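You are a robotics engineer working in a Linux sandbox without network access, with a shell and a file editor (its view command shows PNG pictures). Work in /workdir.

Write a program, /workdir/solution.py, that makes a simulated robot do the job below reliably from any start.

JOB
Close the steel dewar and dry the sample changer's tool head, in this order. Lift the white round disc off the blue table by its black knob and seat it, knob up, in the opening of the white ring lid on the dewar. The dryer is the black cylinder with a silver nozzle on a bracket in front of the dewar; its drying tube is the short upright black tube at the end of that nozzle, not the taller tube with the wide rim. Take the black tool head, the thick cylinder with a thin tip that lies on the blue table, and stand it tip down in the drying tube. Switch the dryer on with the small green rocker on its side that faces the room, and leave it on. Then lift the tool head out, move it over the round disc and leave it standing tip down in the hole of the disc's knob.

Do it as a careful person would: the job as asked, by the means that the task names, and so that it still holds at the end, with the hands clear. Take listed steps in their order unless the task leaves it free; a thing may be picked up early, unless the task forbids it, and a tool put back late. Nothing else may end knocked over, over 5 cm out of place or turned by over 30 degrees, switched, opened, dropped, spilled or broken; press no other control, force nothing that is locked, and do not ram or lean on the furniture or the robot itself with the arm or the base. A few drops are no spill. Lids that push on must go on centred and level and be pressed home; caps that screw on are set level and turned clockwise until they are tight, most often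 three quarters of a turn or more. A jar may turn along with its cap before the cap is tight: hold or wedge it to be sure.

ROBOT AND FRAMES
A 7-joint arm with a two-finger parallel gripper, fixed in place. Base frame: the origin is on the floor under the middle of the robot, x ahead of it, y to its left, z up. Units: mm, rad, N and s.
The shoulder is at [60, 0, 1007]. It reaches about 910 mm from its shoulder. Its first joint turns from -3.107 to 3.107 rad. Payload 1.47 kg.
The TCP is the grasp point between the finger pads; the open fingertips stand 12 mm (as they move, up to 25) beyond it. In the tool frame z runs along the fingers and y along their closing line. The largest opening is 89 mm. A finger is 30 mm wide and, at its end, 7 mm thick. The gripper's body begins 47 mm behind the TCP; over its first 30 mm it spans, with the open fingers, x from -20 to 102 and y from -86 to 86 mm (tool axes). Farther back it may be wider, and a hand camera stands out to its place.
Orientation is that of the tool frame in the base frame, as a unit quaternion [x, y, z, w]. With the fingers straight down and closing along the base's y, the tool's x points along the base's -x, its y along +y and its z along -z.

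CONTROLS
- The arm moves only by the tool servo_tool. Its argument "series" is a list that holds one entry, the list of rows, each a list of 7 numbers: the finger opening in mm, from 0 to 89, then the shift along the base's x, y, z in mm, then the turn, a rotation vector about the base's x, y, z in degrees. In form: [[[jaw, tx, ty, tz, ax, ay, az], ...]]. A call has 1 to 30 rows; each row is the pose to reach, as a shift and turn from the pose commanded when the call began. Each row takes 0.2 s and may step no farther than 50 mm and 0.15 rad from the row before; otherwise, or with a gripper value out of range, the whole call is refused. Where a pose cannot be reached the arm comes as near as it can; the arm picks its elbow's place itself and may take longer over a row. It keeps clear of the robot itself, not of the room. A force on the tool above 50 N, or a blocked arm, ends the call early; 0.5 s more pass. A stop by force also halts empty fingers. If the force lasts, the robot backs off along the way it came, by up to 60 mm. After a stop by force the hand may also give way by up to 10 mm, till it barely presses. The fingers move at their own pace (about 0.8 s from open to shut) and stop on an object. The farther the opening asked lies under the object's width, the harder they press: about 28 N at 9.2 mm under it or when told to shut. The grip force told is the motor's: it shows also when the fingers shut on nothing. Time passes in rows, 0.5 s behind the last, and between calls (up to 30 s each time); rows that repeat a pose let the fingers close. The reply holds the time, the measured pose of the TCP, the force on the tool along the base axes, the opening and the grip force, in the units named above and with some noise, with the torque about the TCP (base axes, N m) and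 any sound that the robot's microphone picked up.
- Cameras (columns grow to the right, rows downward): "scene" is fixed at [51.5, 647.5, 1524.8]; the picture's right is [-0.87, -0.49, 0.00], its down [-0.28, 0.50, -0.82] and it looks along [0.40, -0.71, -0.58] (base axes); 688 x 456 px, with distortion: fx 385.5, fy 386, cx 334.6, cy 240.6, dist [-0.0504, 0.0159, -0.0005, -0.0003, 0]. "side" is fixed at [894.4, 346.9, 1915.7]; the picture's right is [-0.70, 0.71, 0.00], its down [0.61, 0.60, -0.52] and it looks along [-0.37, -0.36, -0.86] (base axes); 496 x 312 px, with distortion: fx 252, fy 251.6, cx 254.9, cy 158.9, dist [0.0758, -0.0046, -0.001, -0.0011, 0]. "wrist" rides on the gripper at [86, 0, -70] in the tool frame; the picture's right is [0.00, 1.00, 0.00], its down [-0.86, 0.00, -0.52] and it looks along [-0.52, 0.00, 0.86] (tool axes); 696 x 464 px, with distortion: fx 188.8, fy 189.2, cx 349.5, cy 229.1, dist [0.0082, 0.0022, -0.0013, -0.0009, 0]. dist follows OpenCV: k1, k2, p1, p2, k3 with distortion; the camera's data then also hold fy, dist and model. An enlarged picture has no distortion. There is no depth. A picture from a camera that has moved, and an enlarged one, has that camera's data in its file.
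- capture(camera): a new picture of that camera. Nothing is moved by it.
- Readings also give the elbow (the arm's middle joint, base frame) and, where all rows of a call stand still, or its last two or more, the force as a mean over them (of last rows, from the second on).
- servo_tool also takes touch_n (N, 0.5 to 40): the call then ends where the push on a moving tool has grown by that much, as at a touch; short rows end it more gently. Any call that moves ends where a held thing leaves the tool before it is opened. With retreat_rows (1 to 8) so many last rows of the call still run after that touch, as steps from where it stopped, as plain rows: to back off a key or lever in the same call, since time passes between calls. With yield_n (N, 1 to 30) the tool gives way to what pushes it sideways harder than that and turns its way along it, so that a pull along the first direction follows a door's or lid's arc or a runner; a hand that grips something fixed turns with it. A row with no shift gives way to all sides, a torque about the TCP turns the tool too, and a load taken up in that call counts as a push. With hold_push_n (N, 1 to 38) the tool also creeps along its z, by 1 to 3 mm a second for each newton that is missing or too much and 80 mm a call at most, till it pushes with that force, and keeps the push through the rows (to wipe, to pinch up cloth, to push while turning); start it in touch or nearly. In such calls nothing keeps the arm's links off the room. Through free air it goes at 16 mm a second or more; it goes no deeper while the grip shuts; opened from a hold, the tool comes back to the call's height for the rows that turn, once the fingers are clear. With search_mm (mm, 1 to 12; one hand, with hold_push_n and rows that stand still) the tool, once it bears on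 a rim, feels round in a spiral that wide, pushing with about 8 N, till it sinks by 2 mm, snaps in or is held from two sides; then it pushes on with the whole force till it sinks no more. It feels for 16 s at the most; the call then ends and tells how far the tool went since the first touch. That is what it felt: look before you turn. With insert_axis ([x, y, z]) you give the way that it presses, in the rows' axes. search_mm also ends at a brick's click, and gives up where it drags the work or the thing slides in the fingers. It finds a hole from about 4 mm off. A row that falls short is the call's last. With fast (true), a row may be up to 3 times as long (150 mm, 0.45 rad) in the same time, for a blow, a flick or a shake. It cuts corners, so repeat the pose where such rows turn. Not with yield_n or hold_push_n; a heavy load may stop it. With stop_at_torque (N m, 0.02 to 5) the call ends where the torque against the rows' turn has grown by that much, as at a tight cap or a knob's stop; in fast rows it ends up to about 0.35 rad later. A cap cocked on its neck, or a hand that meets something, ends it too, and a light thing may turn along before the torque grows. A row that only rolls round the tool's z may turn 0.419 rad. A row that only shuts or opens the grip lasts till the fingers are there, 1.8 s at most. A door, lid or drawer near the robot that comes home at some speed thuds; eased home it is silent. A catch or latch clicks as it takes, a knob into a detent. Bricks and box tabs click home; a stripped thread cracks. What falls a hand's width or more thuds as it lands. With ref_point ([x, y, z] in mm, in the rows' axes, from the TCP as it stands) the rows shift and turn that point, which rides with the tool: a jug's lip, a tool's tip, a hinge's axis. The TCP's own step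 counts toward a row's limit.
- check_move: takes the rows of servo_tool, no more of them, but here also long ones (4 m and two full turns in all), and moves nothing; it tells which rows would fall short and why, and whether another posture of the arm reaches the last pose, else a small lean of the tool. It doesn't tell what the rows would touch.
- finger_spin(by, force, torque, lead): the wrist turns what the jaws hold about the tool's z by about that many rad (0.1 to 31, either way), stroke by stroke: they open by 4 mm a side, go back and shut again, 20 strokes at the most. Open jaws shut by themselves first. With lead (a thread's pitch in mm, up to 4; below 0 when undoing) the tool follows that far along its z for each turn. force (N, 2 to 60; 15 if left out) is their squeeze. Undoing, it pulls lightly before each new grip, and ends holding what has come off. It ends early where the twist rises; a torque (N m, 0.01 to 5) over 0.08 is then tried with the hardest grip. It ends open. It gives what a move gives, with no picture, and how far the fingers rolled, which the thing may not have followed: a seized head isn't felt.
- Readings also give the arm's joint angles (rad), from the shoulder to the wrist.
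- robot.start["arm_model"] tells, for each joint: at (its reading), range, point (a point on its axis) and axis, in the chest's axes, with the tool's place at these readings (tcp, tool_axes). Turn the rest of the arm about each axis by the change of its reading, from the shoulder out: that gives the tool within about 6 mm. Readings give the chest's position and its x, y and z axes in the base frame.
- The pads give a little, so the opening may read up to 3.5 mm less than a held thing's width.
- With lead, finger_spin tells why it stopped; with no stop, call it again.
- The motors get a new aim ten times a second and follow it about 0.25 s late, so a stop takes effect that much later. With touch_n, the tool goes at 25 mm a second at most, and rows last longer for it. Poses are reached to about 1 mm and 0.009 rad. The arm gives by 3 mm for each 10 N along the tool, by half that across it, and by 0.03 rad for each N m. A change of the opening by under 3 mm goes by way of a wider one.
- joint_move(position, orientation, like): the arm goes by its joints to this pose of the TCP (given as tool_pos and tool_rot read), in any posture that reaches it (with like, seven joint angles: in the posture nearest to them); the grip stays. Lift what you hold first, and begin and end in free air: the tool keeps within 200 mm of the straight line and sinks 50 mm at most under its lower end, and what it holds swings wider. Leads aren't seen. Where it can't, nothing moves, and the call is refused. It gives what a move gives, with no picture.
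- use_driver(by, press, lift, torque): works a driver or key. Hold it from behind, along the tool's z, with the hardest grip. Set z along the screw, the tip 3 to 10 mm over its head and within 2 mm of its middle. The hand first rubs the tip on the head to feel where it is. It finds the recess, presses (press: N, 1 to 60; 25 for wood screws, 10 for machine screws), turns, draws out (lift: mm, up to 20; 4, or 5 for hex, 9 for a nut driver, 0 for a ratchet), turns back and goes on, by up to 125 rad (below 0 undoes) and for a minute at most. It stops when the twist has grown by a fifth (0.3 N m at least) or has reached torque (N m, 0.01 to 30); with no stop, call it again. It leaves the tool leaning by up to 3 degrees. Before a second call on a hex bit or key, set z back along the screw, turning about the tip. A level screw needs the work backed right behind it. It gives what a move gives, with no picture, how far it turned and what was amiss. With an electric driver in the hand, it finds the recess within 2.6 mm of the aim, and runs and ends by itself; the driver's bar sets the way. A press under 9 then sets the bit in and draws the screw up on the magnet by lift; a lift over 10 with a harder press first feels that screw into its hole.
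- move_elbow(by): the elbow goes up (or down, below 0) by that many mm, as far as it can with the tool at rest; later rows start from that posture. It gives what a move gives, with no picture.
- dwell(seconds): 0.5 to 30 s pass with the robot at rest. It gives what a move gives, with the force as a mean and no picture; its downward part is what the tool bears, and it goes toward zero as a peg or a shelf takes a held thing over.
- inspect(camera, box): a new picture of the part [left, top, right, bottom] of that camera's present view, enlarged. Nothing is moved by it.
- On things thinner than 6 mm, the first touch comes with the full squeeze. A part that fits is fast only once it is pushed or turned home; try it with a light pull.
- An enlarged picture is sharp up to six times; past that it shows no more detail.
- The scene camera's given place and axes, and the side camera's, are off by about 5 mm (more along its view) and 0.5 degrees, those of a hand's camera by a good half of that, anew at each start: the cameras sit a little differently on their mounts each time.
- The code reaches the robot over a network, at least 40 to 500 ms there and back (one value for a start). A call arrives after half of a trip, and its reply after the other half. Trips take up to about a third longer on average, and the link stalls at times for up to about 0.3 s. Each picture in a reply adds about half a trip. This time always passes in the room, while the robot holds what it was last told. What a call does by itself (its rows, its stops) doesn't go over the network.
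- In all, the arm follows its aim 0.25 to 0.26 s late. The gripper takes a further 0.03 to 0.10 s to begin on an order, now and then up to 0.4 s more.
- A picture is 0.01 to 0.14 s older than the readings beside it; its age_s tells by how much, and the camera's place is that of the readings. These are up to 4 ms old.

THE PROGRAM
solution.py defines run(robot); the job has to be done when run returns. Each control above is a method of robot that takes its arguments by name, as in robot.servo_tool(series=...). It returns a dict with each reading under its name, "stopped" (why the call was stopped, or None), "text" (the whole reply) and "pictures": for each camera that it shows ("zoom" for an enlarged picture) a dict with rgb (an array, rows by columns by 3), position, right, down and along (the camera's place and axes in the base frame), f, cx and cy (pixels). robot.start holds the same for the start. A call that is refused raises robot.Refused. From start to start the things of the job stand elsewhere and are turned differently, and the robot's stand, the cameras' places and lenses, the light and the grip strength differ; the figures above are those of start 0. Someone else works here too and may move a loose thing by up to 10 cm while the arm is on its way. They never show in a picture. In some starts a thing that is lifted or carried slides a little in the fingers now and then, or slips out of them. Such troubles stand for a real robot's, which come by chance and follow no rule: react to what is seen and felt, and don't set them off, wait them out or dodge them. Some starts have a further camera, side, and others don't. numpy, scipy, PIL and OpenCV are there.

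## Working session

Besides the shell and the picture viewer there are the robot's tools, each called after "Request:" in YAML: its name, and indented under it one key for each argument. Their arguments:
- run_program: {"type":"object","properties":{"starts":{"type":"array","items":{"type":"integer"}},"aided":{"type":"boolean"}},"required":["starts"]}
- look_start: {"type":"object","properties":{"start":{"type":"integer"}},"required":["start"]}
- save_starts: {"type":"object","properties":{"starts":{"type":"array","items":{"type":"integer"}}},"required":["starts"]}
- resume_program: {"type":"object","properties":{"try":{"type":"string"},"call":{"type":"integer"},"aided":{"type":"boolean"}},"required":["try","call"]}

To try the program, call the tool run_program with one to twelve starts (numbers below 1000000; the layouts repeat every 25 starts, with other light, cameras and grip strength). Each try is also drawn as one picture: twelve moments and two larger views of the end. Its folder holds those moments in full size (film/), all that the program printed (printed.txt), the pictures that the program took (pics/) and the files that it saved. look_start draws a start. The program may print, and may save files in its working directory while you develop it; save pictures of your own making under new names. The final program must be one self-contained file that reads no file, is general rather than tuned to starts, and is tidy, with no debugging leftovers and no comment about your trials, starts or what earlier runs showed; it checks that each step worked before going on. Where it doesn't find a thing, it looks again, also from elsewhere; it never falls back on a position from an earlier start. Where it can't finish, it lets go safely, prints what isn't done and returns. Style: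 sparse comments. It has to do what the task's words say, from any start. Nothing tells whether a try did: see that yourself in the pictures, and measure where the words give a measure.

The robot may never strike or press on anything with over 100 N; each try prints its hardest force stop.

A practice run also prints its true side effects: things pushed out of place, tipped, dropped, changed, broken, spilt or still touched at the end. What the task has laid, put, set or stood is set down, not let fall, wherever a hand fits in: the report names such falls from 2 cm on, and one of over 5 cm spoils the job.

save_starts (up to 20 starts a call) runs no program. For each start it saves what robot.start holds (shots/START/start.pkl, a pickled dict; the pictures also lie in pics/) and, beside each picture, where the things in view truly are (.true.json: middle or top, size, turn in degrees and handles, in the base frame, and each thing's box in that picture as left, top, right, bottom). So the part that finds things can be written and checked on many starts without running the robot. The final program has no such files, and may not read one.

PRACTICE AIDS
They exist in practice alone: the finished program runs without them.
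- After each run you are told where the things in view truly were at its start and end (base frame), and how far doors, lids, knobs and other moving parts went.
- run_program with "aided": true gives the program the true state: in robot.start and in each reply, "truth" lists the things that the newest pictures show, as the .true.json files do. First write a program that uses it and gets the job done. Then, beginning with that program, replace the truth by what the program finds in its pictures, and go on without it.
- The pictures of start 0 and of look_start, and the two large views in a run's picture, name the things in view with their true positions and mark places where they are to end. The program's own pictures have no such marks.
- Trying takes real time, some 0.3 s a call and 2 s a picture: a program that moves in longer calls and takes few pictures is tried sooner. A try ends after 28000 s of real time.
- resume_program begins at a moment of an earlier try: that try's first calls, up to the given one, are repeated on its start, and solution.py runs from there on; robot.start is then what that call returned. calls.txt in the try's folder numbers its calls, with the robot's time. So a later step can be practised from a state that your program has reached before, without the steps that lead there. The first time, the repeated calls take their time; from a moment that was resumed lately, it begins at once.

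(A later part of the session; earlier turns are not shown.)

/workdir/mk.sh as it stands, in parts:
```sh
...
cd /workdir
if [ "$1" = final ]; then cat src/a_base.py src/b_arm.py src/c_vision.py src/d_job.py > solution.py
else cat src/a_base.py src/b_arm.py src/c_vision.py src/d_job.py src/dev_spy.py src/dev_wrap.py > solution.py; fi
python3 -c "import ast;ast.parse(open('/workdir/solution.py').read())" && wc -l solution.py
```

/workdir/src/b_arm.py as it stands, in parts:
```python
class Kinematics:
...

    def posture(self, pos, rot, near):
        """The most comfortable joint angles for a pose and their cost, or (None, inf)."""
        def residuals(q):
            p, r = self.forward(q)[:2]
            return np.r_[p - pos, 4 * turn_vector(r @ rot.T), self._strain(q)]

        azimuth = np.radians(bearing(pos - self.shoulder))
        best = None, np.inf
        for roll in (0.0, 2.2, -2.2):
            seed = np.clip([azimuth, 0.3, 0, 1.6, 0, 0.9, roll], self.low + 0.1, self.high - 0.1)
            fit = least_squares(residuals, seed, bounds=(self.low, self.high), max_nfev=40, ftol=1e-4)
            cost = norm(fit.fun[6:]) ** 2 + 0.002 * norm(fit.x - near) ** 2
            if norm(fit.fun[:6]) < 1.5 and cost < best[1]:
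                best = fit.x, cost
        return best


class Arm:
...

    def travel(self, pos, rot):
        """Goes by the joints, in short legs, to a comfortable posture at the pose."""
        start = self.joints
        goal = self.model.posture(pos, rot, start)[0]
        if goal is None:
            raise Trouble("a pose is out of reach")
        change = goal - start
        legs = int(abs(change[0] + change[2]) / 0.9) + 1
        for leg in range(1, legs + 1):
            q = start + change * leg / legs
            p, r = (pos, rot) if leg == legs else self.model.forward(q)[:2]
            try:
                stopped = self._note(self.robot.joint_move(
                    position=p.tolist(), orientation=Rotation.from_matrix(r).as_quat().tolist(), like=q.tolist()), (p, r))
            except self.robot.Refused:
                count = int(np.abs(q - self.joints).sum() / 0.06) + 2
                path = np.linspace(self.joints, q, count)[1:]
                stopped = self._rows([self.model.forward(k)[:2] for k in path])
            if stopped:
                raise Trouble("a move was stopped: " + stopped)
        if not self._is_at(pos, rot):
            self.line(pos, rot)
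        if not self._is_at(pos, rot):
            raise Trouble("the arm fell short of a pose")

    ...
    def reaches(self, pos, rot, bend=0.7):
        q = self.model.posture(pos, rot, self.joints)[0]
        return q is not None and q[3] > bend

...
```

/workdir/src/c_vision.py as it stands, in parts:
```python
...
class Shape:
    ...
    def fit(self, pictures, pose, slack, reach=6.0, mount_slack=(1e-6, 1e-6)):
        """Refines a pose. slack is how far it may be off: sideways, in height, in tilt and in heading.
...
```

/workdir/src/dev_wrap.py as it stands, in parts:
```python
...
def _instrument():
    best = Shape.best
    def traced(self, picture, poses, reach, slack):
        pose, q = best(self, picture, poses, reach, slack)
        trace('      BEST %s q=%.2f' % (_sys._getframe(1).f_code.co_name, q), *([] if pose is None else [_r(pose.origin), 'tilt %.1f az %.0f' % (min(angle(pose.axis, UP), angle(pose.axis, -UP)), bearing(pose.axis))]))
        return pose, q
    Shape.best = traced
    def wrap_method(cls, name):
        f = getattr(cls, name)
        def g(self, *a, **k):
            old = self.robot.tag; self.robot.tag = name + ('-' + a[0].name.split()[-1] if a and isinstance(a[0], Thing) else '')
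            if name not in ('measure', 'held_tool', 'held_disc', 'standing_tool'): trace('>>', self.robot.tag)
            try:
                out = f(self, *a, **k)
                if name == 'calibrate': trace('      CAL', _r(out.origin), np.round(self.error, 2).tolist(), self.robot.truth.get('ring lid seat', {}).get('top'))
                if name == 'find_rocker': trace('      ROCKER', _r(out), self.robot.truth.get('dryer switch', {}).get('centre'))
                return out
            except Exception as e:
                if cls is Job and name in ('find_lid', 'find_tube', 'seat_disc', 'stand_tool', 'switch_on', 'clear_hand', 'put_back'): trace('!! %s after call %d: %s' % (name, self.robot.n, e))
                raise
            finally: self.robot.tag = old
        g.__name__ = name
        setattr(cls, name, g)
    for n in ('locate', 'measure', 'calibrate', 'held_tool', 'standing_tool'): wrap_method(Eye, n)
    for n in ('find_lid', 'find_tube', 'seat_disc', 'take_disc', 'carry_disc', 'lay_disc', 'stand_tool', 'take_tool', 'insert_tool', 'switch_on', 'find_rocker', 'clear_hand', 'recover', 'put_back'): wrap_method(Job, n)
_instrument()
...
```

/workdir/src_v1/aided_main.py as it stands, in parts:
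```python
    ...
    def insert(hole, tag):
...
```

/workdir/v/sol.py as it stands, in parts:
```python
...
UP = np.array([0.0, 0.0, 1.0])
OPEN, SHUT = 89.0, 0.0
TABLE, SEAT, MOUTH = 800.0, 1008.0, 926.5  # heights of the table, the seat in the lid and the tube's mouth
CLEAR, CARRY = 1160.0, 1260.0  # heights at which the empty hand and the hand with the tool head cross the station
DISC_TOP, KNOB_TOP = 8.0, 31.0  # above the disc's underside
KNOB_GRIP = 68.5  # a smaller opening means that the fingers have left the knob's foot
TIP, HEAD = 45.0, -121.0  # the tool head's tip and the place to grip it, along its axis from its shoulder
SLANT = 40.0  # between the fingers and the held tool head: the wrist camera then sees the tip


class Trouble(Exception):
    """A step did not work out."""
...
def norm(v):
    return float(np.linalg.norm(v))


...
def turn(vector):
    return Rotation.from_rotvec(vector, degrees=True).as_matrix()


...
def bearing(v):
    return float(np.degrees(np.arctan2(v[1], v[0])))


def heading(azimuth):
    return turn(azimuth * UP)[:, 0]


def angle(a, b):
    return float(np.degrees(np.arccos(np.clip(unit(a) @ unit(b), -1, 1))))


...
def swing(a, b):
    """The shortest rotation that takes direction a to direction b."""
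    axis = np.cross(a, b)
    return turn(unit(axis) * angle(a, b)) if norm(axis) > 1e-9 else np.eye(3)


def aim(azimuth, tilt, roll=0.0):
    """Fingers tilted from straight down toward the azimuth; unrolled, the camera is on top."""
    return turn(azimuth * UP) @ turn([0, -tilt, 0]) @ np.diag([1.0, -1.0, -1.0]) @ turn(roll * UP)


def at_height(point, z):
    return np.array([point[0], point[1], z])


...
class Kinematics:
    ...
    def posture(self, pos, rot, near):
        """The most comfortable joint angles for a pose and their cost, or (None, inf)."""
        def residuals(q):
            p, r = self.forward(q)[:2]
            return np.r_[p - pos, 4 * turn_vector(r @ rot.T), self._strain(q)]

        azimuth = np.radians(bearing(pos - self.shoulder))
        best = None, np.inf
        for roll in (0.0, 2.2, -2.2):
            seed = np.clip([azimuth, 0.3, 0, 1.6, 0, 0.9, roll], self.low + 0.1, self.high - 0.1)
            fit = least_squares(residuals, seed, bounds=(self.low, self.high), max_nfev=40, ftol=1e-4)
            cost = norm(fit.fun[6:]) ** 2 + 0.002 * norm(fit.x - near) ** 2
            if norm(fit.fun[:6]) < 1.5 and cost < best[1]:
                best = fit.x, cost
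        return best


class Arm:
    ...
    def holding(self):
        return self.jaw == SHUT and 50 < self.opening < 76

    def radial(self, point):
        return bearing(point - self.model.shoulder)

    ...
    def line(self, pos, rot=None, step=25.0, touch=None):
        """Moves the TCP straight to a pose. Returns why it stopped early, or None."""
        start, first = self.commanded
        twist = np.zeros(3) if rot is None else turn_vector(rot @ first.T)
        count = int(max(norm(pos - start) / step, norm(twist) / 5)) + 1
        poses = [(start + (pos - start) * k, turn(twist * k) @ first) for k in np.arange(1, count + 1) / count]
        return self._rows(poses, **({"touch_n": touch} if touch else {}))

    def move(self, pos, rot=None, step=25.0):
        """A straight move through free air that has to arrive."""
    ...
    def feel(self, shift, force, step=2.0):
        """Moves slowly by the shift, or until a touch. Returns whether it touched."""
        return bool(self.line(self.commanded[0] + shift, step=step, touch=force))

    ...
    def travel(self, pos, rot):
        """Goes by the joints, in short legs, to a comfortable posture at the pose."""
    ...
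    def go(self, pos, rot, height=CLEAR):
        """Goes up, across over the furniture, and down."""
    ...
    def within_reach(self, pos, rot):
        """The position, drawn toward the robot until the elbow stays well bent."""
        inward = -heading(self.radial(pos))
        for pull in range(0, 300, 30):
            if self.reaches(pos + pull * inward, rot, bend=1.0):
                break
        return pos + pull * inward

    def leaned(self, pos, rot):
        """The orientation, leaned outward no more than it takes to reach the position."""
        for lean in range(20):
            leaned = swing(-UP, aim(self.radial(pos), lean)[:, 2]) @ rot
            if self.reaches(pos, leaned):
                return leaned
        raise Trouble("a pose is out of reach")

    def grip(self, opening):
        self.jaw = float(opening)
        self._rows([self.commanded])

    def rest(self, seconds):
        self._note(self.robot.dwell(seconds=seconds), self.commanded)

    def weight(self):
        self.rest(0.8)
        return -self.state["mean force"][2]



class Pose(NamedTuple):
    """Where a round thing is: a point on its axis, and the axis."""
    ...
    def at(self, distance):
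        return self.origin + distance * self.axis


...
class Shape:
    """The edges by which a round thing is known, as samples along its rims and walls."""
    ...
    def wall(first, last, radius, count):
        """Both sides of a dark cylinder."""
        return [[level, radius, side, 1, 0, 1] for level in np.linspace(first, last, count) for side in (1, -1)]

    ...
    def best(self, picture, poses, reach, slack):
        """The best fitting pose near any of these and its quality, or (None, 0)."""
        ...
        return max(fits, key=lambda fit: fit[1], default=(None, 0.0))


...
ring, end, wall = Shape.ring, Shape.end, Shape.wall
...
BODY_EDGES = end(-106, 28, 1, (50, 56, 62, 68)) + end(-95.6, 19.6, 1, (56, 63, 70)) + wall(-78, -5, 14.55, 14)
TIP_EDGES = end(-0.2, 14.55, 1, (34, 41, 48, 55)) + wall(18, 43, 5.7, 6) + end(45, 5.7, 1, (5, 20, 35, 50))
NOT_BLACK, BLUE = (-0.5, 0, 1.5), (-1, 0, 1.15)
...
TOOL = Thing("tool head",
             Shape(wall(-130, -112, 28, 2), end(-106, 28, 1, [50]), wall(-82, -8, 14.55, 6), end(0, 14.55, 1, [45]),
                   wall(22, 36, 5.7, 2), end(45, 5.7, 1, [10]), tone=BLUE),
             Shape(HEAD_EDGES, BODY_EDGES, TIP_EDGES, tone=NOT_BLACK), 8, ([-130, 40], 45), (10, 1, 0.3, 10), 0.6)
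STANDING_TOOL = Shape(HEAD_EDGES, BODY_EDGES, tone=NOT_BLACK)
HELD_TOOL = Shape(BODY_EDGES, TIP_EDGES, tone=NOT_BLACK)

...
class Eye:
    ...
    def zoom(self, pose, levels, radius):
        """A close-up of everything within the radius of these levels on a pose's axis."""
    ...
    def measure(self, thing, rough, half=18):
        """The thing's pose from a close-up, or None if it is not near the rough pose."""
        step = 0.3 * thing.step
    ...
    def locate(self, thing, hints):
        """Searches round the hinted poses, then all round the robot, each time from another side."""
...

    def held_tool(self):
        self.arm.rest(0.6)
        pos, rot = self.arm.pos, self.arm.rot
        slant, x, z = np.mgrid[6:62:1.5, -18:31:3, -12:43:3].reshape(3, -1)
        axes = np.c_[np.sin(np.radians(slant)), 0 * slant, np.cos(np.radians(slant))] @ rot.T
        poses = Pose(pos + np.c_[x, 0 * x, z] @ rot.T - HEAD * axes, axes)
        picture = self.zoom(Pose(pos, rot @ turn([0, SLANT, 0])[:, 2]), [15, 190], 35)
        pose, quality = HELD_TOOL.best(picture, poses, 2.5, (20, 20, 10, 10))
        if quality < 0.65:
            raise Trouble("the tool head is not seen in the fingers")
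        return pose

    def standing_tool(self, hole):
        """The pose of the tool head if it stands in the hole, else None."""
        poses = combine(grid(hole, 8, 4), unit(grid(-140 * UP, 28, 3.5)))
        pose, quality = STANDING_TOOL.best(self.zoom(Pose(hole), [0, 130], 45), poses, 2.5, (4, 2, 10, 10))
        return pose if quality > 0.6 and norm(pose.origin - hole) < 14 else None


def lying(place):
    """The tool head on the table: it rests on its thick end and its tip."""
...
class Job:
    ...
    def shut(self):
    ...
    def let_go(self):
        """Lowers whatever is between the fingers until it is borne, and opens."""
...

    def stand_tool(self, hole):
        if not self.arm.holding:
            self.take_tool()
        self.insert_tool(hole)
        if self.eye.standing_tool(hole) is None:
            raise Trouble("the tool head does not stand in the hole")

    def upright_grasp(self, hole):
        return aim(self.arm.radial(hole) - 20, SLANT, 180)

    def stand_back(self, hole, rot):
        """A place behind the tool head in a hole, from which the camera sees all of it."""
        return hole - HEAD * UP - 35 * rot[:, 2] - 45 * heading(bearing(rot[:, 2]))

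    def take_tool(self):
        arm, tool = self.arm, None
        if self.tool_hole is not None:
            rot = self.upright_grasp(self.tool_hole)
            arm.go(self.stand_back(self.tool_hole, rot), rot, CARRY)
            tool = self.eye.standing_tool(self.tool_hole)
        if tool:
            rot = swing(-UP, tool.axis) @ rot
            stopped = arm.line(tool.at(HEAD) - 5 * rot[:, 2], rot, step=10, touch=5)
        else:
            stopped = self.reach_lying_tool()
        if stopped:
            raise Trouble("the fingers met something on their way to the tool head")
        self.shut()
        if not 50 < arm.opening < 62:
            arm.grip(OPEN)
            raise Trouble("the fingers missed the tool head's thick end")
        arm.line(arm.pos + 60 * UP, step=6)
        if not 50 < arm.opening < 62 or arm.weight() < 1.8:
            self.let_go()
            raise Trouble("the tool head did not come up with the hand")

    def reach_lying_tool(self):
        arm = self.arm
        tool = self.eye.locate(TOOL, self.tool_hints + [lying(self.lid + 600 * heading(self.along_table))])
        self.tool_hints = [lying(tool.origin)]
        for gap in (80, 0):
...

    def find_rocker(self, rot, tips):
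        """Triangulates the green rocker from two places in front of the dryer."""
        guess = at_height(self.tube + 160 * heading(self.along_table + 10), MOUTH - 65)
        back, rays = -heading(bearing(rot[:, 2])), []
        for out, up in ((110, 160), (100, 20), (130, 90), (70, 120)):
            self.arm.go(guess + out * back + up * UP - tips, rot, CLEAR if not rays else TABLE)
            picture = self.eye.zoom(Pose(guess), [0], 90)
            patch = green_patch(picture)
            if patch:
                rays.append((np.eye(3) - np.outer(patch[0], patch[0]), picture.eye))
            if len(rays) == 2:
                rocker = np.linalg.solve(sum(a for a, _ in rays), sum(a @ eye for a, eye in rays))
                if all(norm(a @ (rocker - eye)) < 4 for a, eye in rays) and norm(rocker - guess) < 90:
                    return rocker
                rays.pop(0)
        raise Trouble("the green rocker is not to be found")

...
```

```bash
cd /workdir && rm -rf src_v2 && cp -r src src_v2 && python3 - <<'E'
import re
def sub(f,old,new):
    s=open(f).read(); assert s.count(old)==1,(f,old,s.count(old)); open(f,'w').write(s.replace(old,new))
A,B,C,D='src/a_base.py','src/b_arm.py','src/c_vision.py','src/d_job.py'
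sub(A,"CLEAR, CARRY = 1160.0, 1260.0","CLEAR, CARRY = 1160.0, 1200.0")
sub(A,"""TIP, HEAD = 45.0, -121.0  # the tool head's tip and the place to grip it, along its axis from its shoulder
SLANT = 40.0  # between the fingers and the held tool head: the wrist camera then sees the tip
""","""TIP, NECK = 45.0, -67.0  # the tool head's tip and the grip under its collar, along its axis from its shoulder
SLANT = 70.0  # between the fingers and the held tool head, whose tip is on the camera's side
CAMERA_CORNER = np.array([108.0, 0.0, -85.0])  # in the tool frame
""")
sub(B,"""        for roll in (0.0, 2.2, -2.2):
            seed = np.clip([azimuth, 0.3, 0, 1.6, 0, 0.9, roll], self.low + 0.1, self.high - 0.1)
""","""        for wrist in ((0, 0.9, 0), (0, 0.9, 2.2), (0, 0.9, -2.2), (-1, -0.9, -2.2)):
            seed = np.clip([azimuth, 0.3, 0, 1.6, *wrist], self.low + 0.1, self.high - 0.1)
""")
sub(B,"return self.jaw == SHUT and 50 < self.opening < 76","return self.jaw == SHUT and 20 < self.opening < 76")
s=open(C).read()
a=s.index("    def held_tool(self):"); b=s.index("    def standing_tool(self, hole):")
s=s[:a]+'''    def held_tool(self):
        self.arm.rest(0.6)
        pos, rot = self.arm.pos, self.arm.rot
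        slant, level, depth = np.mgrid[52:102:1.5, -13:14:3, -12:22:2.5].reshape(3, -1)
        axes = np.c_[np.sin(np.radians(slant)), 0 * slant, np.cos(np.radians(slant))] @ rot.T
        poses = Pose(pos + np.outer(depth, rot[:, 2]) - (NECK + level)[:, None] * axes, axes)
        picture = self.zoom(Pose(pos, rot @ turn([0, SLANT + 8, 0])[:, 2]), [0, 110], 35)
        pose, quality = HELD_TOOL.best(picture, poses, 2.5, (20, 20, 10, 10))
        if quality < 0.65:
            raise Trouble("the tool head is not seen in the fingers")
        return pose

'''+s[b:]
s=s.replace("HELD_TOOL = Shape(BODY_EDGES, TIP_EDGES, tone=NOT_BLACK)","HELD_TOOL = Shape(wall(-45, -5, 14.55, 12), TIP_EDGES, tone=NOT_BLACK)")
open(C,'w').write(s)
s=open(D).read()
a=s.index("    def stand_tool(self, hole):"); b=s.index("    def find_rocker(self, rot, tips):")
s=s[:a]+'''    def stand_tool(self, hole):
        if not self.arm.holding:
            tool = None if self.tool_hole is None else self.view_standing_tool(self.tool_hole)
            if tool:
                self.take_standing_tool(tool)
            else:
                self.take_lying_tool()
        self.insert_tool(hole)
        if not self.eye.standing_tool(hole):
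            raise Trouble("the tool head does not stand in the hole")

    def facing_hole(self, hole, tilt=SLANT):
        """The hand at a hole, with the camera underneath and beside the dryer's nozzle."""
        return aim(self.arm.radial(hole) + 20, tilt, 180)

    def stand_back(self, hole):
        """A place from which the camera sees all of the tool head in a hole, clear of the taller tube."""
        rot = self.facing_hole(hole)
        return hole + 110 * UP - 70 * rot[:, 2] + 50 * rot[:, 1], rot

    def view_standing_tool(self, hole):
        self.arm.go(*self.stand_back(hole), CARRY)
        return self.eye.standing_tool(hole)

    def reach_neck(self, tool, rot):
        self.arm.move(tool.at(NECK) - 65 * rot[:, 2], rot)
        if self.arm.line(tool.at(NECK) - 6 * rot[:, 2], step=10, touch=5):
            raise Trouble("the fingers met something on their way to the tool head")

    def lift_tool(self, height):
        arm = self.arm
        self.shut()
        if not 25 < arm.opening < 33:
            arm.grip(OPEN)
            raise Trouble("the fingers missed the tool head's neck")
        arm.line(arm.pos + height * UP, step=6)
        if not 25 < arm.opening < 33 or arm.weight() < 1.8:
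            self.let_go()
            raise Trouble("the tool head did not come up with the hand")

    def take_standing_tool(self, tool):
        self.reach_neck(tool, swing(-UP, tool.axis) @ self.facing_hole(tool.origin))
        self.lift_tool(TIP + 15)

    def take_lying_tool(self):
        """Takes it by the neck and, still low over the table, turns it onto a finger's pad."""
        arm = self.arm
        tool = self.eye.locate(TOOL, self.tool_hints + [lying(self.lid + 600 * heading(self.along_table))])
        self.tool_hints = [lying(tool.origin)]
        rot = arm.leaned(tool.at(NECK) + 30 * UP, aim(bearing(tool.axis), 83 - SLANT))
        arm.go(arm.within_reach(tool.at(NECK) - 110 * rot[:, 2], rot), rot)
        tool = self.confirm_tool(tool)
        self.reach_neck(tool, rot)
        self.confirm_tool(tool)
        self.lift_tool(25)
        outward = arm.radial(arm.pos)
        arm.travel(arm.pos + 85 * UP + 50 * heading(outward), aim(outward, 75, -90))

    def confirm_tool(self, before):
        tool = self.eye.measure(TOOL, before, half=9)
        if not tool or norm(tool.at(NECK) - before.at(NECK)) > 6:
            raise Trouble("the tool head is no longer where it was")
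        return tool

    def insert_tool(self, hole):
        """On the way the fingers are level, so the collar rests on them should the tool head slide."""
        arm = self.arm
        for place in (arm.pos, hole):
            arm.travel(at_height(place, CARRY), self.facing_hole(place, 90))
        for _ in range(4):
            tool = self.eye.held_tool()
            upright = swing(tool.axis, -UP)
            rot, inserted = upright @ arm.rot, hole + upright @ (arm.pos - tool.origin)
            hover = inserted + (TIP + 30) * UP
            if angle(tool.axis, -UP) < 1.5 and norm(hover - arm.pos) < 10:
                break
            arm.move(hover, rot, step=15)
        lowest = max(inserted[2] - 8, hole[2] - 18 - (rot @ CAMERA_CORNER)[2])
        arm.move(inserted + (TIP + 8) * UP, rot, step=10)
        arm.feel((lowest - arm.pos[2]) * UP, 4, step=3)
        if arm.pos[2] > inserted[2] + 22:
            raise Trouble("the tool head's tip missed the hole")
        self.tool_hole = hole
        arm.grip(OPEN)
        arm.rest(1)
        arm.move(arm.pos - 65 * rot[:, 2], step=15)
        arm.move(*self.stand_back(hole))

'''+s[b:]
open(D,'w').write(s)
sub('src/dev_wrap.py',"'take_tool', 'insert_tool'","'take_lying_tool', 'take_standing_tool', 'view_standing_tool', 'insert_tool'")
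E
sh mk.sh final; cp solution.py v/sol.py; python3 t30.py 20 -90 | cut -c1-150; python3 -c "
import sys; sys.path.insert(0,'v'); from sol import *
print(aim(0,70,180).round(2))"
```

```text
856 solution.py
0 r=707 lean 13 [ 0.63  0.77 -0.    1.31 -0.02  0.83  0.08]
     W1 [ 0.57  0.81 -0.    1.73 -0.   -0.7  -1.57] low [833. 822. 828. 851. 864. 873.] tcp [858. 859. 870. 889. 914. 943.] r [707. 743. 769. 781. 780
     W2 [ 0.33  0.68 -0.03  1.23 -1.11 -0.69 -2.12] low [ 873.  937. 1003. 1034. 1064. 1095.] tcp [ 943. 1012. 1073. 1125. 1168. 1200.] r [765. 783. 7
     tube [-1.28  0.62  0.    1.74 -1.05 -0.67 -2.44] [-1.08  0.83 -0.21  1.74 -0.6  -1.16 -2.69]
     knob [-0.63  0.32 -0.02  1.79 -1.42 -0.63 -2.01] [-0.54  0.44 -0.06  2.   -0.73 -1.03 -2.67]
1 r=737 lean 13 [ 0.69  0.91 -0.    1.07 -0.03  0.94  0.14]
     W1 [ 0.62  0.88 -0.    1.58  0.   -0.63 -1.57] low [833. 822. 827. 850. 864. 873.] tcp [858. 859. 870. 889. 914. 943.] r [737. 774. 799. 812. 810
     W2 [ 0.36  0.85  0.02  0.9  -1.34 -0.62 -1.88] low [ 873.  942. 1011. 1042. 1068. 1095.] tcp [ 943. 1018. 1082. 1134. 1172. 1200.] r [793. 813. 8
     tube [-1.26  0.51  0.01  1.96 -0.96 -0.73 -2.57] [-0.97  0.75 -0.29  1.93 -0.58 -1.27 -2.71]
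     knob [-0.58  0.27 -0.02  1.87 -1.39 -0.64 -2.06] [-0.46  0.4  -0.09  2.07 -0.73 -1.05 -2.68]
2 r=705 lean 13 [ 1.6   0.76 -0.01  1.32 -0.07  0.84  0.29]
     W1 [ 1.52  0.79 -0.    1.77  0.   -0.73 -1.57] low [833. 821. 825. 847. 864. 873.] tcp [858. 859. 869. 888. 914. 943.] r [705. 740. 764. 776. 773
     W2 [ 1.27  0.64 -0.02  1.31 -1.08 -0.71 -2.17] low [ 873.  935. 1002. 1032. 1063. 1095.] tcp [ 943. 1010. 1071. 1123. 1166. 1200.] r [756. 773. 7
     tube [-0.51  0.31 -0.08  2.3  -0.9  -0.85 -2.69] [-0.22  0.6  -0.34  2.26 -0.59 -1.42 -2.81]
     knob [ 0.16 -0.   -0.    2.24 -1.33 -0.72 -2.2 ] [ 0.36  0.17 -0.14  2.42 -0.75 -1.16 -2.76]
3 r=741 lean 13 [ 1.65  0.94 -0.01  1.01 -0.07  0.97  0.34]
     W1 [ 1.56  0.88  0.    1.6  -0.   -0.64 -1.57] low [833. 821. 825. 847. 864. 873.] tcp [858. 859. 869. 888. 914. 943.] r [741. 778. 802. 813. 809
     W2 [ 1.31  0.82 -0.01  0.95 -1.28 -0.64 -1.92] low [ 873.  941. 1010. 1041. 1068. 1095.] tcp [ 943. 1017. 1081. 1133. 1172. 1200.] r [790. 809. 8
     tube [-0.44  0.21 -0.13  2.46 -0.89 -0.91 -2.74] [-0.41 -0.01 -0.    2.53  2.51  1.05  0.35]
     knob [ 0.24 -0.03  0.    2.27 -1.33 -0.73 -2.2 ] [ 0.44  0.15 -0.13  2.45 -0.76 -1.17 -2.77]
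4 r=776 lean 16 [ 1.61  1.11 -0.03  0.72 -0.05  1.04  0.28]
     W1 [ 1.52  0.99  0.    1.38 -0.   -0.53 -1.57] low [830. 822. 828. 851. 865. 873.] tcp [858. 861. 873. 891. 916. 943.] r [776. 812. 837. 848. 844
     W2 [1.43 0.66 0.1  1.06 1.9  0.38 1.15] low [ 873.  924.  937.  980. 1025. 1095.] tcp [ 943.  977. 1001. 1036. 1099. 1200.] r [827. 836. 834. 832
     tube [-0.37  0.28 -0.1   2.36 -0.89 -0.87 -2.7 ] [-0.33  0.07  0.    2.43  2.52  1.03  0.35]
     knob [ 0.3   0.12 -0.    2.09 -1.33 -0.68 -2.16] [ 0.5   0.28 -0.14  2.27 -0.73 -1.12 -2.72]
8 r=488 lean 13 [ 0.7   0.09 -0.    2.35 -0.07  0.48  0.2 ]
     W1 [ 0.61  0.37 -0.    2.61  0.   -1.15 -1.57] low [833. 820. 823. 846. 862. 873.] tcp [858. 857. 867. 886. 912. 943.] r [488. 524. 549. 561. 560
     W2 [ 0.24 -0.04 -0.    2.31 -0.94 -0.96 -2.48] low [ 873.  928.  991. 1026. 1059. 1095.] tcp [ 943. 1003. 1061. 1115. 1162. 1200.] r [543. 562. 5
     tube [-1.59  0.67 -0.    1.66 -1.09 -0.65 -2.38] [-1.42  0.87 -0.18  1.66 -0.62 -1.12 -2.68]
     knob [-1.08 -0.08  0.    2.33 -1.34 -0.74 -2.21] [-0.9   0.11 -0.1   2.51 -0.77 -1.18 -2.78]
15 r=670 lean 13 [ 1.66  0.64 -0.01  1.53 -0.09  0.76  0.37]
     W1 [ 1.56  0.7   0.    1.94 -0.   -0.81 -1.57] low [833. 820. 823. 846. 864. 873.] tcp [858. 858. 868. 887. 913. 943.] r [670. 705. 728. 739. 736
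     W2 [ 1.3   0.49 -0.01  1.56 -0.98 -0.77 -2.31] low [ 873.  932.  997. 1028. 1060. 1095.] tcp [ 943. 1007. 1066. 1119. 1163. 1200.] r [719. 735. 7
     tube [-0.57  0.26 -0.11  2.39 -0.89 -0.88 -2.71] [-0.53  0.05  0.    2.46  2.51  1.04  0.35]
     knob [ 0.07 -0.14  0.    2.4  -1.36 -0.76 -2.2 ] [ 0.21  0.05 -0.05  2.59 -0.79 -1.2  -2.79]
19 r=486 lean 13 [ 0.86  0.09 -0.    2.35 -0.14  0.49  0.41]
     W1 [ 0.74  0.36 -0.    2.64  0.   -1.17 -1.57] low [833. 818. 820. 842. 862. 873.] tcp [858. 856. 865. 884. 911. 943.] r [486. 522. 546. 557. 553
     W2 [ 0.36 -0.07 -0.    2.34 -0.95 -0.97 -2.48] low [ 873.  928.  991. 1026. 1059. 1095.] tcp [ 943. 1003. 1061. 1115. 1162. 1200.] r [536. 555. 5
     tube [-1.67  0.5   0.01  1.98 -0.96 -0.74 -2.58] [-1.37  0.74 -0.3   1.94 -0.58 -1.27 -2.72]
     knob [-1.17 -0.28  0.01  2.53 -1.42 -0.82 -2.18] [-1.13 -0.07  0.07  2.74 -0.85 -1.24 -2.79]
[[-0.34 -0.    0.94]
 [-0.    1.    0.  ]
 [-0.94 -0.   -0.34]]
```

```bash
cd /workdir && python3 - <<'E'
def sub(f,old,new):
    s=open(f).read(); assert s.count(old)==1,(f,old,s.count(old)); open(f,'w').write(s.replace(old,new))
A,B,C,D='src/a_base.py','src/b_arm.py','src/c_vision.py','src/d_job.py'
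sub(B,'''    def posture(self, pos, rot, near):
        """The most comfortable joint angles for a pose and their cost, or (None, inf)."""''','''    def posture(self, pos, rot, near, inertia):
        """The most comfortable joint angles for a pose, or None. inertia favours those close to near."""''')
sub(B,'''        best = None, np.inf
''','''        best, least = None, np.inf
''')
sub(B,'''            cost = norm(fit.fun[6:]) ** 2 + 0.002 * norm(fit.x - near) ** 2
            if norm(fit.fun[:6]) < 1.5 and cost < best[1]:
                best = fit.x, cost
''','''            cost = norm(fit.fun[6:]) ** 2 + inertia * norm(fit.x - near) ** 2
            if norm(fit.fun[:6]) < 1.5 and cost < least:
                best, least = fit.x, cost
''')
sub(B,'''    def travel(self, pos, rot):
        """Goes by the joints, in short legs, to a comfortable posture at the pose."""
        start = self.joints
        goal = self.model.posture(pos, rot, start)[0]
''','''    def _posture(self, pos, rot):
        """With a load in the hand, the wrist is kept from flipping over."""
        return self.model.posture(pos, rot, self.joints, 0.1 if self.holding else 0.002)

    def travel(self, pos, rot):
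        """Goes by the joints, in short legs, to a comfortable posture at the pose."""
        start, goal = self.joints, self._posture(pos, rot)
''')
sub(B,"        q = self.model.posture(pos, rot, self.joints)[0]\n","        q = self._posture(pos, rot)\n")
sub(D,'''        for place in (arm.pos, hole):
            arm.travel(at_height(place, CARRY), self.facing_hole(place, 90))
''','''        for place in (arm.pos, hole):
            level = self.facing_hole(place, 90)
            arm.travel(arm.within_reach(at_height(place, CARRY), level), level)
''')
sub(D,'''        if arm.pos[2] > inserted[2] + 22:
            raise''','''        if arm.pos[2] > inserted[2] + 22:
            arm.line(arm.pos + 40 * UP, step=10)
            raise''')
E
sh mk.sh dev
```

```text
928 solution.py
```

Request:
run_program:
  starts: [24,19,4]
  aided: true

```text
start 24: the program ran to its end; ended at 271 s after 120 calls; force stops 0; side effects: none; picture: runs/040_start24/film.png
truly, at the start (base frame, mm): round disc middle [612.0, 239.0, 815.0], turned -111.0 degrees; ring lid seat top [629.0, -168.0, 1008.0], turned -90.0 degrees; tool head middle [602.0, 472.0, 825.0], turned -90.0 degrees; drying tube top [385.0, -554.0, 882.0], turned -90.0 degrees; dryer switch middle [347.0, -398.0, 863.0], turned to 12.0 degrees (shut 12.0, open -12.0); disc port top [612.0, 239.0, 786.0], turned -111.0 degrees; ring lid middle [629.0, -168.0, 1005.0], turned -90.0 degrees
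truly, at the end (base frame, mm): round disc middle [627.0, -169.0, 1023.0], turned -108.0 degrees; ring lid seat top [627.0, -169.0, 1008.0], turned -89.0 degrees; tool head middle [624.0, -170.0, 1086.0], turned 13.0 degrees; drying tube top [385.0, -554.0, 882.0], turned -90.0 degrees; dryer switch middle [347.0, -398.0, 863.0], turned to -12.0 degrees (shut 12.0, open -12.0); disc port top [627.0, -169.0, 994.0], turned -108.0 degrees; ring lid middle [627.0, -169.0, 1005.0], turned -89.0 degrees; cream cable tag middle [618.0, -4.0, 834.0], turned to -0.0 degrees (shut -70.0, open 70.0); yellow cable tag middle [631.0, 2.0, 825.0], turned to 0.0 degrees (shut -70.0, open 70.0)
truly, parts that move: dryer switch turns from 12 (shut) to -12 (open) degrees: 12 at the start, -12 to 12 on the way, -12 at the end; cream cable tag turns from -70 (shut) to 70 (open) degrees: -0 at the start, -0 to -0 on the way, -0 at the end; yellow cable tag turns from -70 (shut) to 70 (open) degrees: 0 at the start, 0 to 0 on the way, 0 at the end; left mirror knob turns from -150 (shut) to 150 (open) degrees: 0 at the start, 0 to 0 on the way, 0 at the end; right mirror knob turns from -150 (shut) to 150 (open) degrees: 40 at the start, 40 to 40 on the way, 40 at the end; goniometer turntable turns from -16 (shut) to 16 (open) degrees: 0 at the start, 0 to 0 on the way, 0 at the end; red stop button slides from 0 (shut) to 5 (open) mm: 0 at the start, 0 to 0 on the way, 0 at the end; scan button slides from 0 (shut) to 3 (open) mm: -0 at the start, -0 to -0 on the way, -0 at the end
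The dewar is closed, the dryer is on and the tool head stands in the disc's knob.

start 19: the program ran to its end; ended at 235 s after 116 calls; force stops 0; side effects: none; picture: runs/040_start19/film.png
truly, at the start (base frame, mm): round disc middle [451.0, 119.0, 815.0], turned 174.0 degrees; ring lid seat top [429.0, -268.0, 1008.0], turned -90.0 degrees; tool head middle [402.0, 372.0, 825.0], turned -90.0 degrees; drying tube top [185.0, -654.0, 882.0], turned -90.0 degrees; dryer switch middle [147.0, -498.0, 863.0], turned to 12.0 degrees (shut 12.0, open -12.0); disc port top [451.0, 119.0, 786.0], turned 174.0 degrees; ring lid middle [429.0, -268.0, 1005.0], turned -90.0 degrees; green sample puck middle [495.0, -228.0, 862.0], turned -90.0 degrees; blue sample puck middle [465.0, -334.0, 862.0], turned -90.0 degrees; yellow cable tag middle [431.0, -98.0, 825.0], turned to 0.0 degrees (shut -70.0, open 70.0); small spot lamp middle [648.0, -66.0, 943.0], turned -90.0 degrees
truly, at the end (base frame, mm): round disc middle [429.0, -269.0, 1023.0], turned 174.0 degrees; ring lid seat top [429.0, -268.0, 1008.0], turned -90.0 degrees; tool head middle [425.0, -268.0, 1086.0], turned -5.0 degrees; drying tube top [185.0, -654.0, 882.0], turned -90.0 degrees; disc port top [429.0, -269.0, 994.0], turned 174.0 degrees; ring lid middle [429.0, -268.0, 1005.0], turned -90.0 degrees; blue sample puck middle [465.0, -334.0, 862.0], turned -90.0 degrees; yellow cable tag middle [431.0, -98.0, 825.0], turned to 0.0 degrees (shut -70.0, open 70.0); small spot lamp middle [648.0, -66.0, 943.0], turned -90.0 degrees
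truly, parts that move: dryer switch turns from 12 (shut) to -12 (open) degrees: 12 at the start, -12 to 12 on the way, -12 at the end; yellow cable tag turns from -70 (shut) to 70 (open) degrees: 0 at the start, 0 to 0 on the way, 0 at the end; right mirror knob turns from -150 (shut) to 150 (open) degrees: 40 at the start, 40 to 40 on the way, 40 at the end; left mirror knob turns from -150 (shut) to 150 (open) degrees: 0 at the start, 0 to 0 on the way, 0 at the end; cream cable tag turns from -70 (shut) to 70 (open) degrees: -0 at the start, -0 to -0 on the way, -0 at the end; goniometer turntable turns from -16 (shut) to 16 (open) degrees: 0 at the start, 0 to 0 on the way, 0 at the end; red stop button slides from 0 (shut) to 5 (open) mm: 0 at the start, 0 to 0 on the way, 0 at the end; scan button slides from 0 (shut) to 3 (open) mm: -0 at the start, -0 to -0 on the way, -0 at the end
The dewar is closed, the dryer is on and the tool head stands in the disc's knob.

start 4: the program ran to its end; ended at 304 s after 139 calls; force stops 0; side effects: none; picture: runs/040_start4/film.png
truly, at the start (base frame, mm): round disc middle [242.0, 647.0, 815.0], turned -149.0 degrees; ring lid seat top [528.0, 362.0, 1008.0], turned -45.0 degrees; tool head middle [56.0, 795.0, 825.0], turned -45.0 degrees; drying tube top [628.0, -84.0, 882.0], turned -45.0 degrees; disc port top [242.0, 647.0, 786.0], turned -149.0 degrees; ring lid middle [528.0, 362.0, 1005.0], turned -45.0 degrees
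truly, at the end (base frame, mm): round disc middle [528.0, 361.0, 1023.0], turned -138.0 degrees; ring lid seat top [528.0, 362.0, 1008.0], turned -45.0 degrees; tool head middle [527.0, 357.0, 1086.0], turned 70.0 degrees; drying tube top [628.0, -84.0, 882.0], turned -45.0 degrees; disc port top [528.0, 361.0, 994.0], turned -138.0 degrees; ring lid middle [528.0, 362.0, 1005.0], turned -45.0 degrees; blue sample puck middle [600.0, 340.0, 862.0], turned -45.0 degrees
truly, parts that move: dryer switch turns from 12 (shut) to -12 (open) degrees: 12 at the start, -12 to 12 on the way, -12 at the end; left mirror knob turns from -150 (shut) to 150 (open) degrees: 0 at the start, 0 to 0 on the way, 0 at the end; right mirror knob turns from -150 (shut) to 150 (open) degrees: 40 at the start, 40 to 40 on the way, 40 at the end; cream cable tag turns from -70 (shut) to 70 (open) degrees: -0 at the start, -0 to -0 on the way, -0 at the end; yellow cable tag turns from -70 (shut) to 70 (open) degrees: 0 at the start, 0 to 0 on the way, 0 at the end; goniometer turntable turns from -16 (shut) to 16 (open) degrees: 0 at the start, 0 to 0 on the way, 0 at the end; red stop button slides from 0 (shut) to 5 (open) mm: 0 at the start, 0 to 0 on the way, 0 at the end; scan button slides from 0 (shut) to 3 (open) mm: -0 at the start, -0 to -0 on the way, -0 at the end
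seat disc: a move was stopped: stopped in row 7: the held thing left the tool; the commanded pose is now the measured one
The dewar is closed, the dryer is on and the tool head stands in the disc's knob.
```

```bash
cd /workdir; ls; ls runs | tail; wc -l src/*.py; cat mk.sh
```

```text
armconst.py
cal.pkl
dev.py
grips.py
haz.py
haz2.py
kin.py
lib0.py
logs.py
main.py
main_tube.py
meas.py
mk.sh
mk_aided.sh
mk_exp.sh
montage.py
pics
runs
seat.py
sh.py
shots
slide.py
solution.py
src
src_v1
src_v2
start0
t1.py
t10.py
t11.py
t12.py
t13.py
t14.py
t15.py
t16.py
t17.py
t18.py
t19.py
t2.py
t20.py
t21.py
t22.py
t23.py
t24.py
t25.py
t3.py
t30.py
t31.py
t32.py
t4.py
t5.py
t6.py
t7.py
t8.py
t9.py
tools_list.py
tr.py
v
036_start24
037_start11
037_start12
037_start22
037_start24
038_start24
039_start8
040_start19
040_start24
040_start4
   82 src/a_base.py
  135 src/aided_main.py
  193 src/b_arm.py
  282 src/c_vision.py
  304 src/d_job.py
   33 src/dev_spy.py
   34 src/dev_wrap.py
   18 src/exp10.py
   35 src/exp11.py
   27 src/exp12.py
   41 src/exp13.py
   13 src/exp14.py
   26 src/exp2.py
   31 src/exp3.py
   22 src/exp4.py
   15 src/exp5.py
   20 src/exp6.py
   21 src/exp7.py
   32 src/exp8.py
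   32 src/exp9.py
   36 src/exp_main.py
 1432 total
# sh mk.sh dev | final
cd /workdir
if [ "$1" = final ]; then cat src/a_base.py src/b_arm.py src/c_vision.py src/d_job.py > solution.py
else cat src/a_base.py src/b_arm.py src/c_vision.py src/d_job.py src/dev_spy.py src/dev_wrap.py > solution.py; fi
python3 -c "import ast;ast.parse(open('/workdir/solution.py').read())" && wc -l solution.py
```

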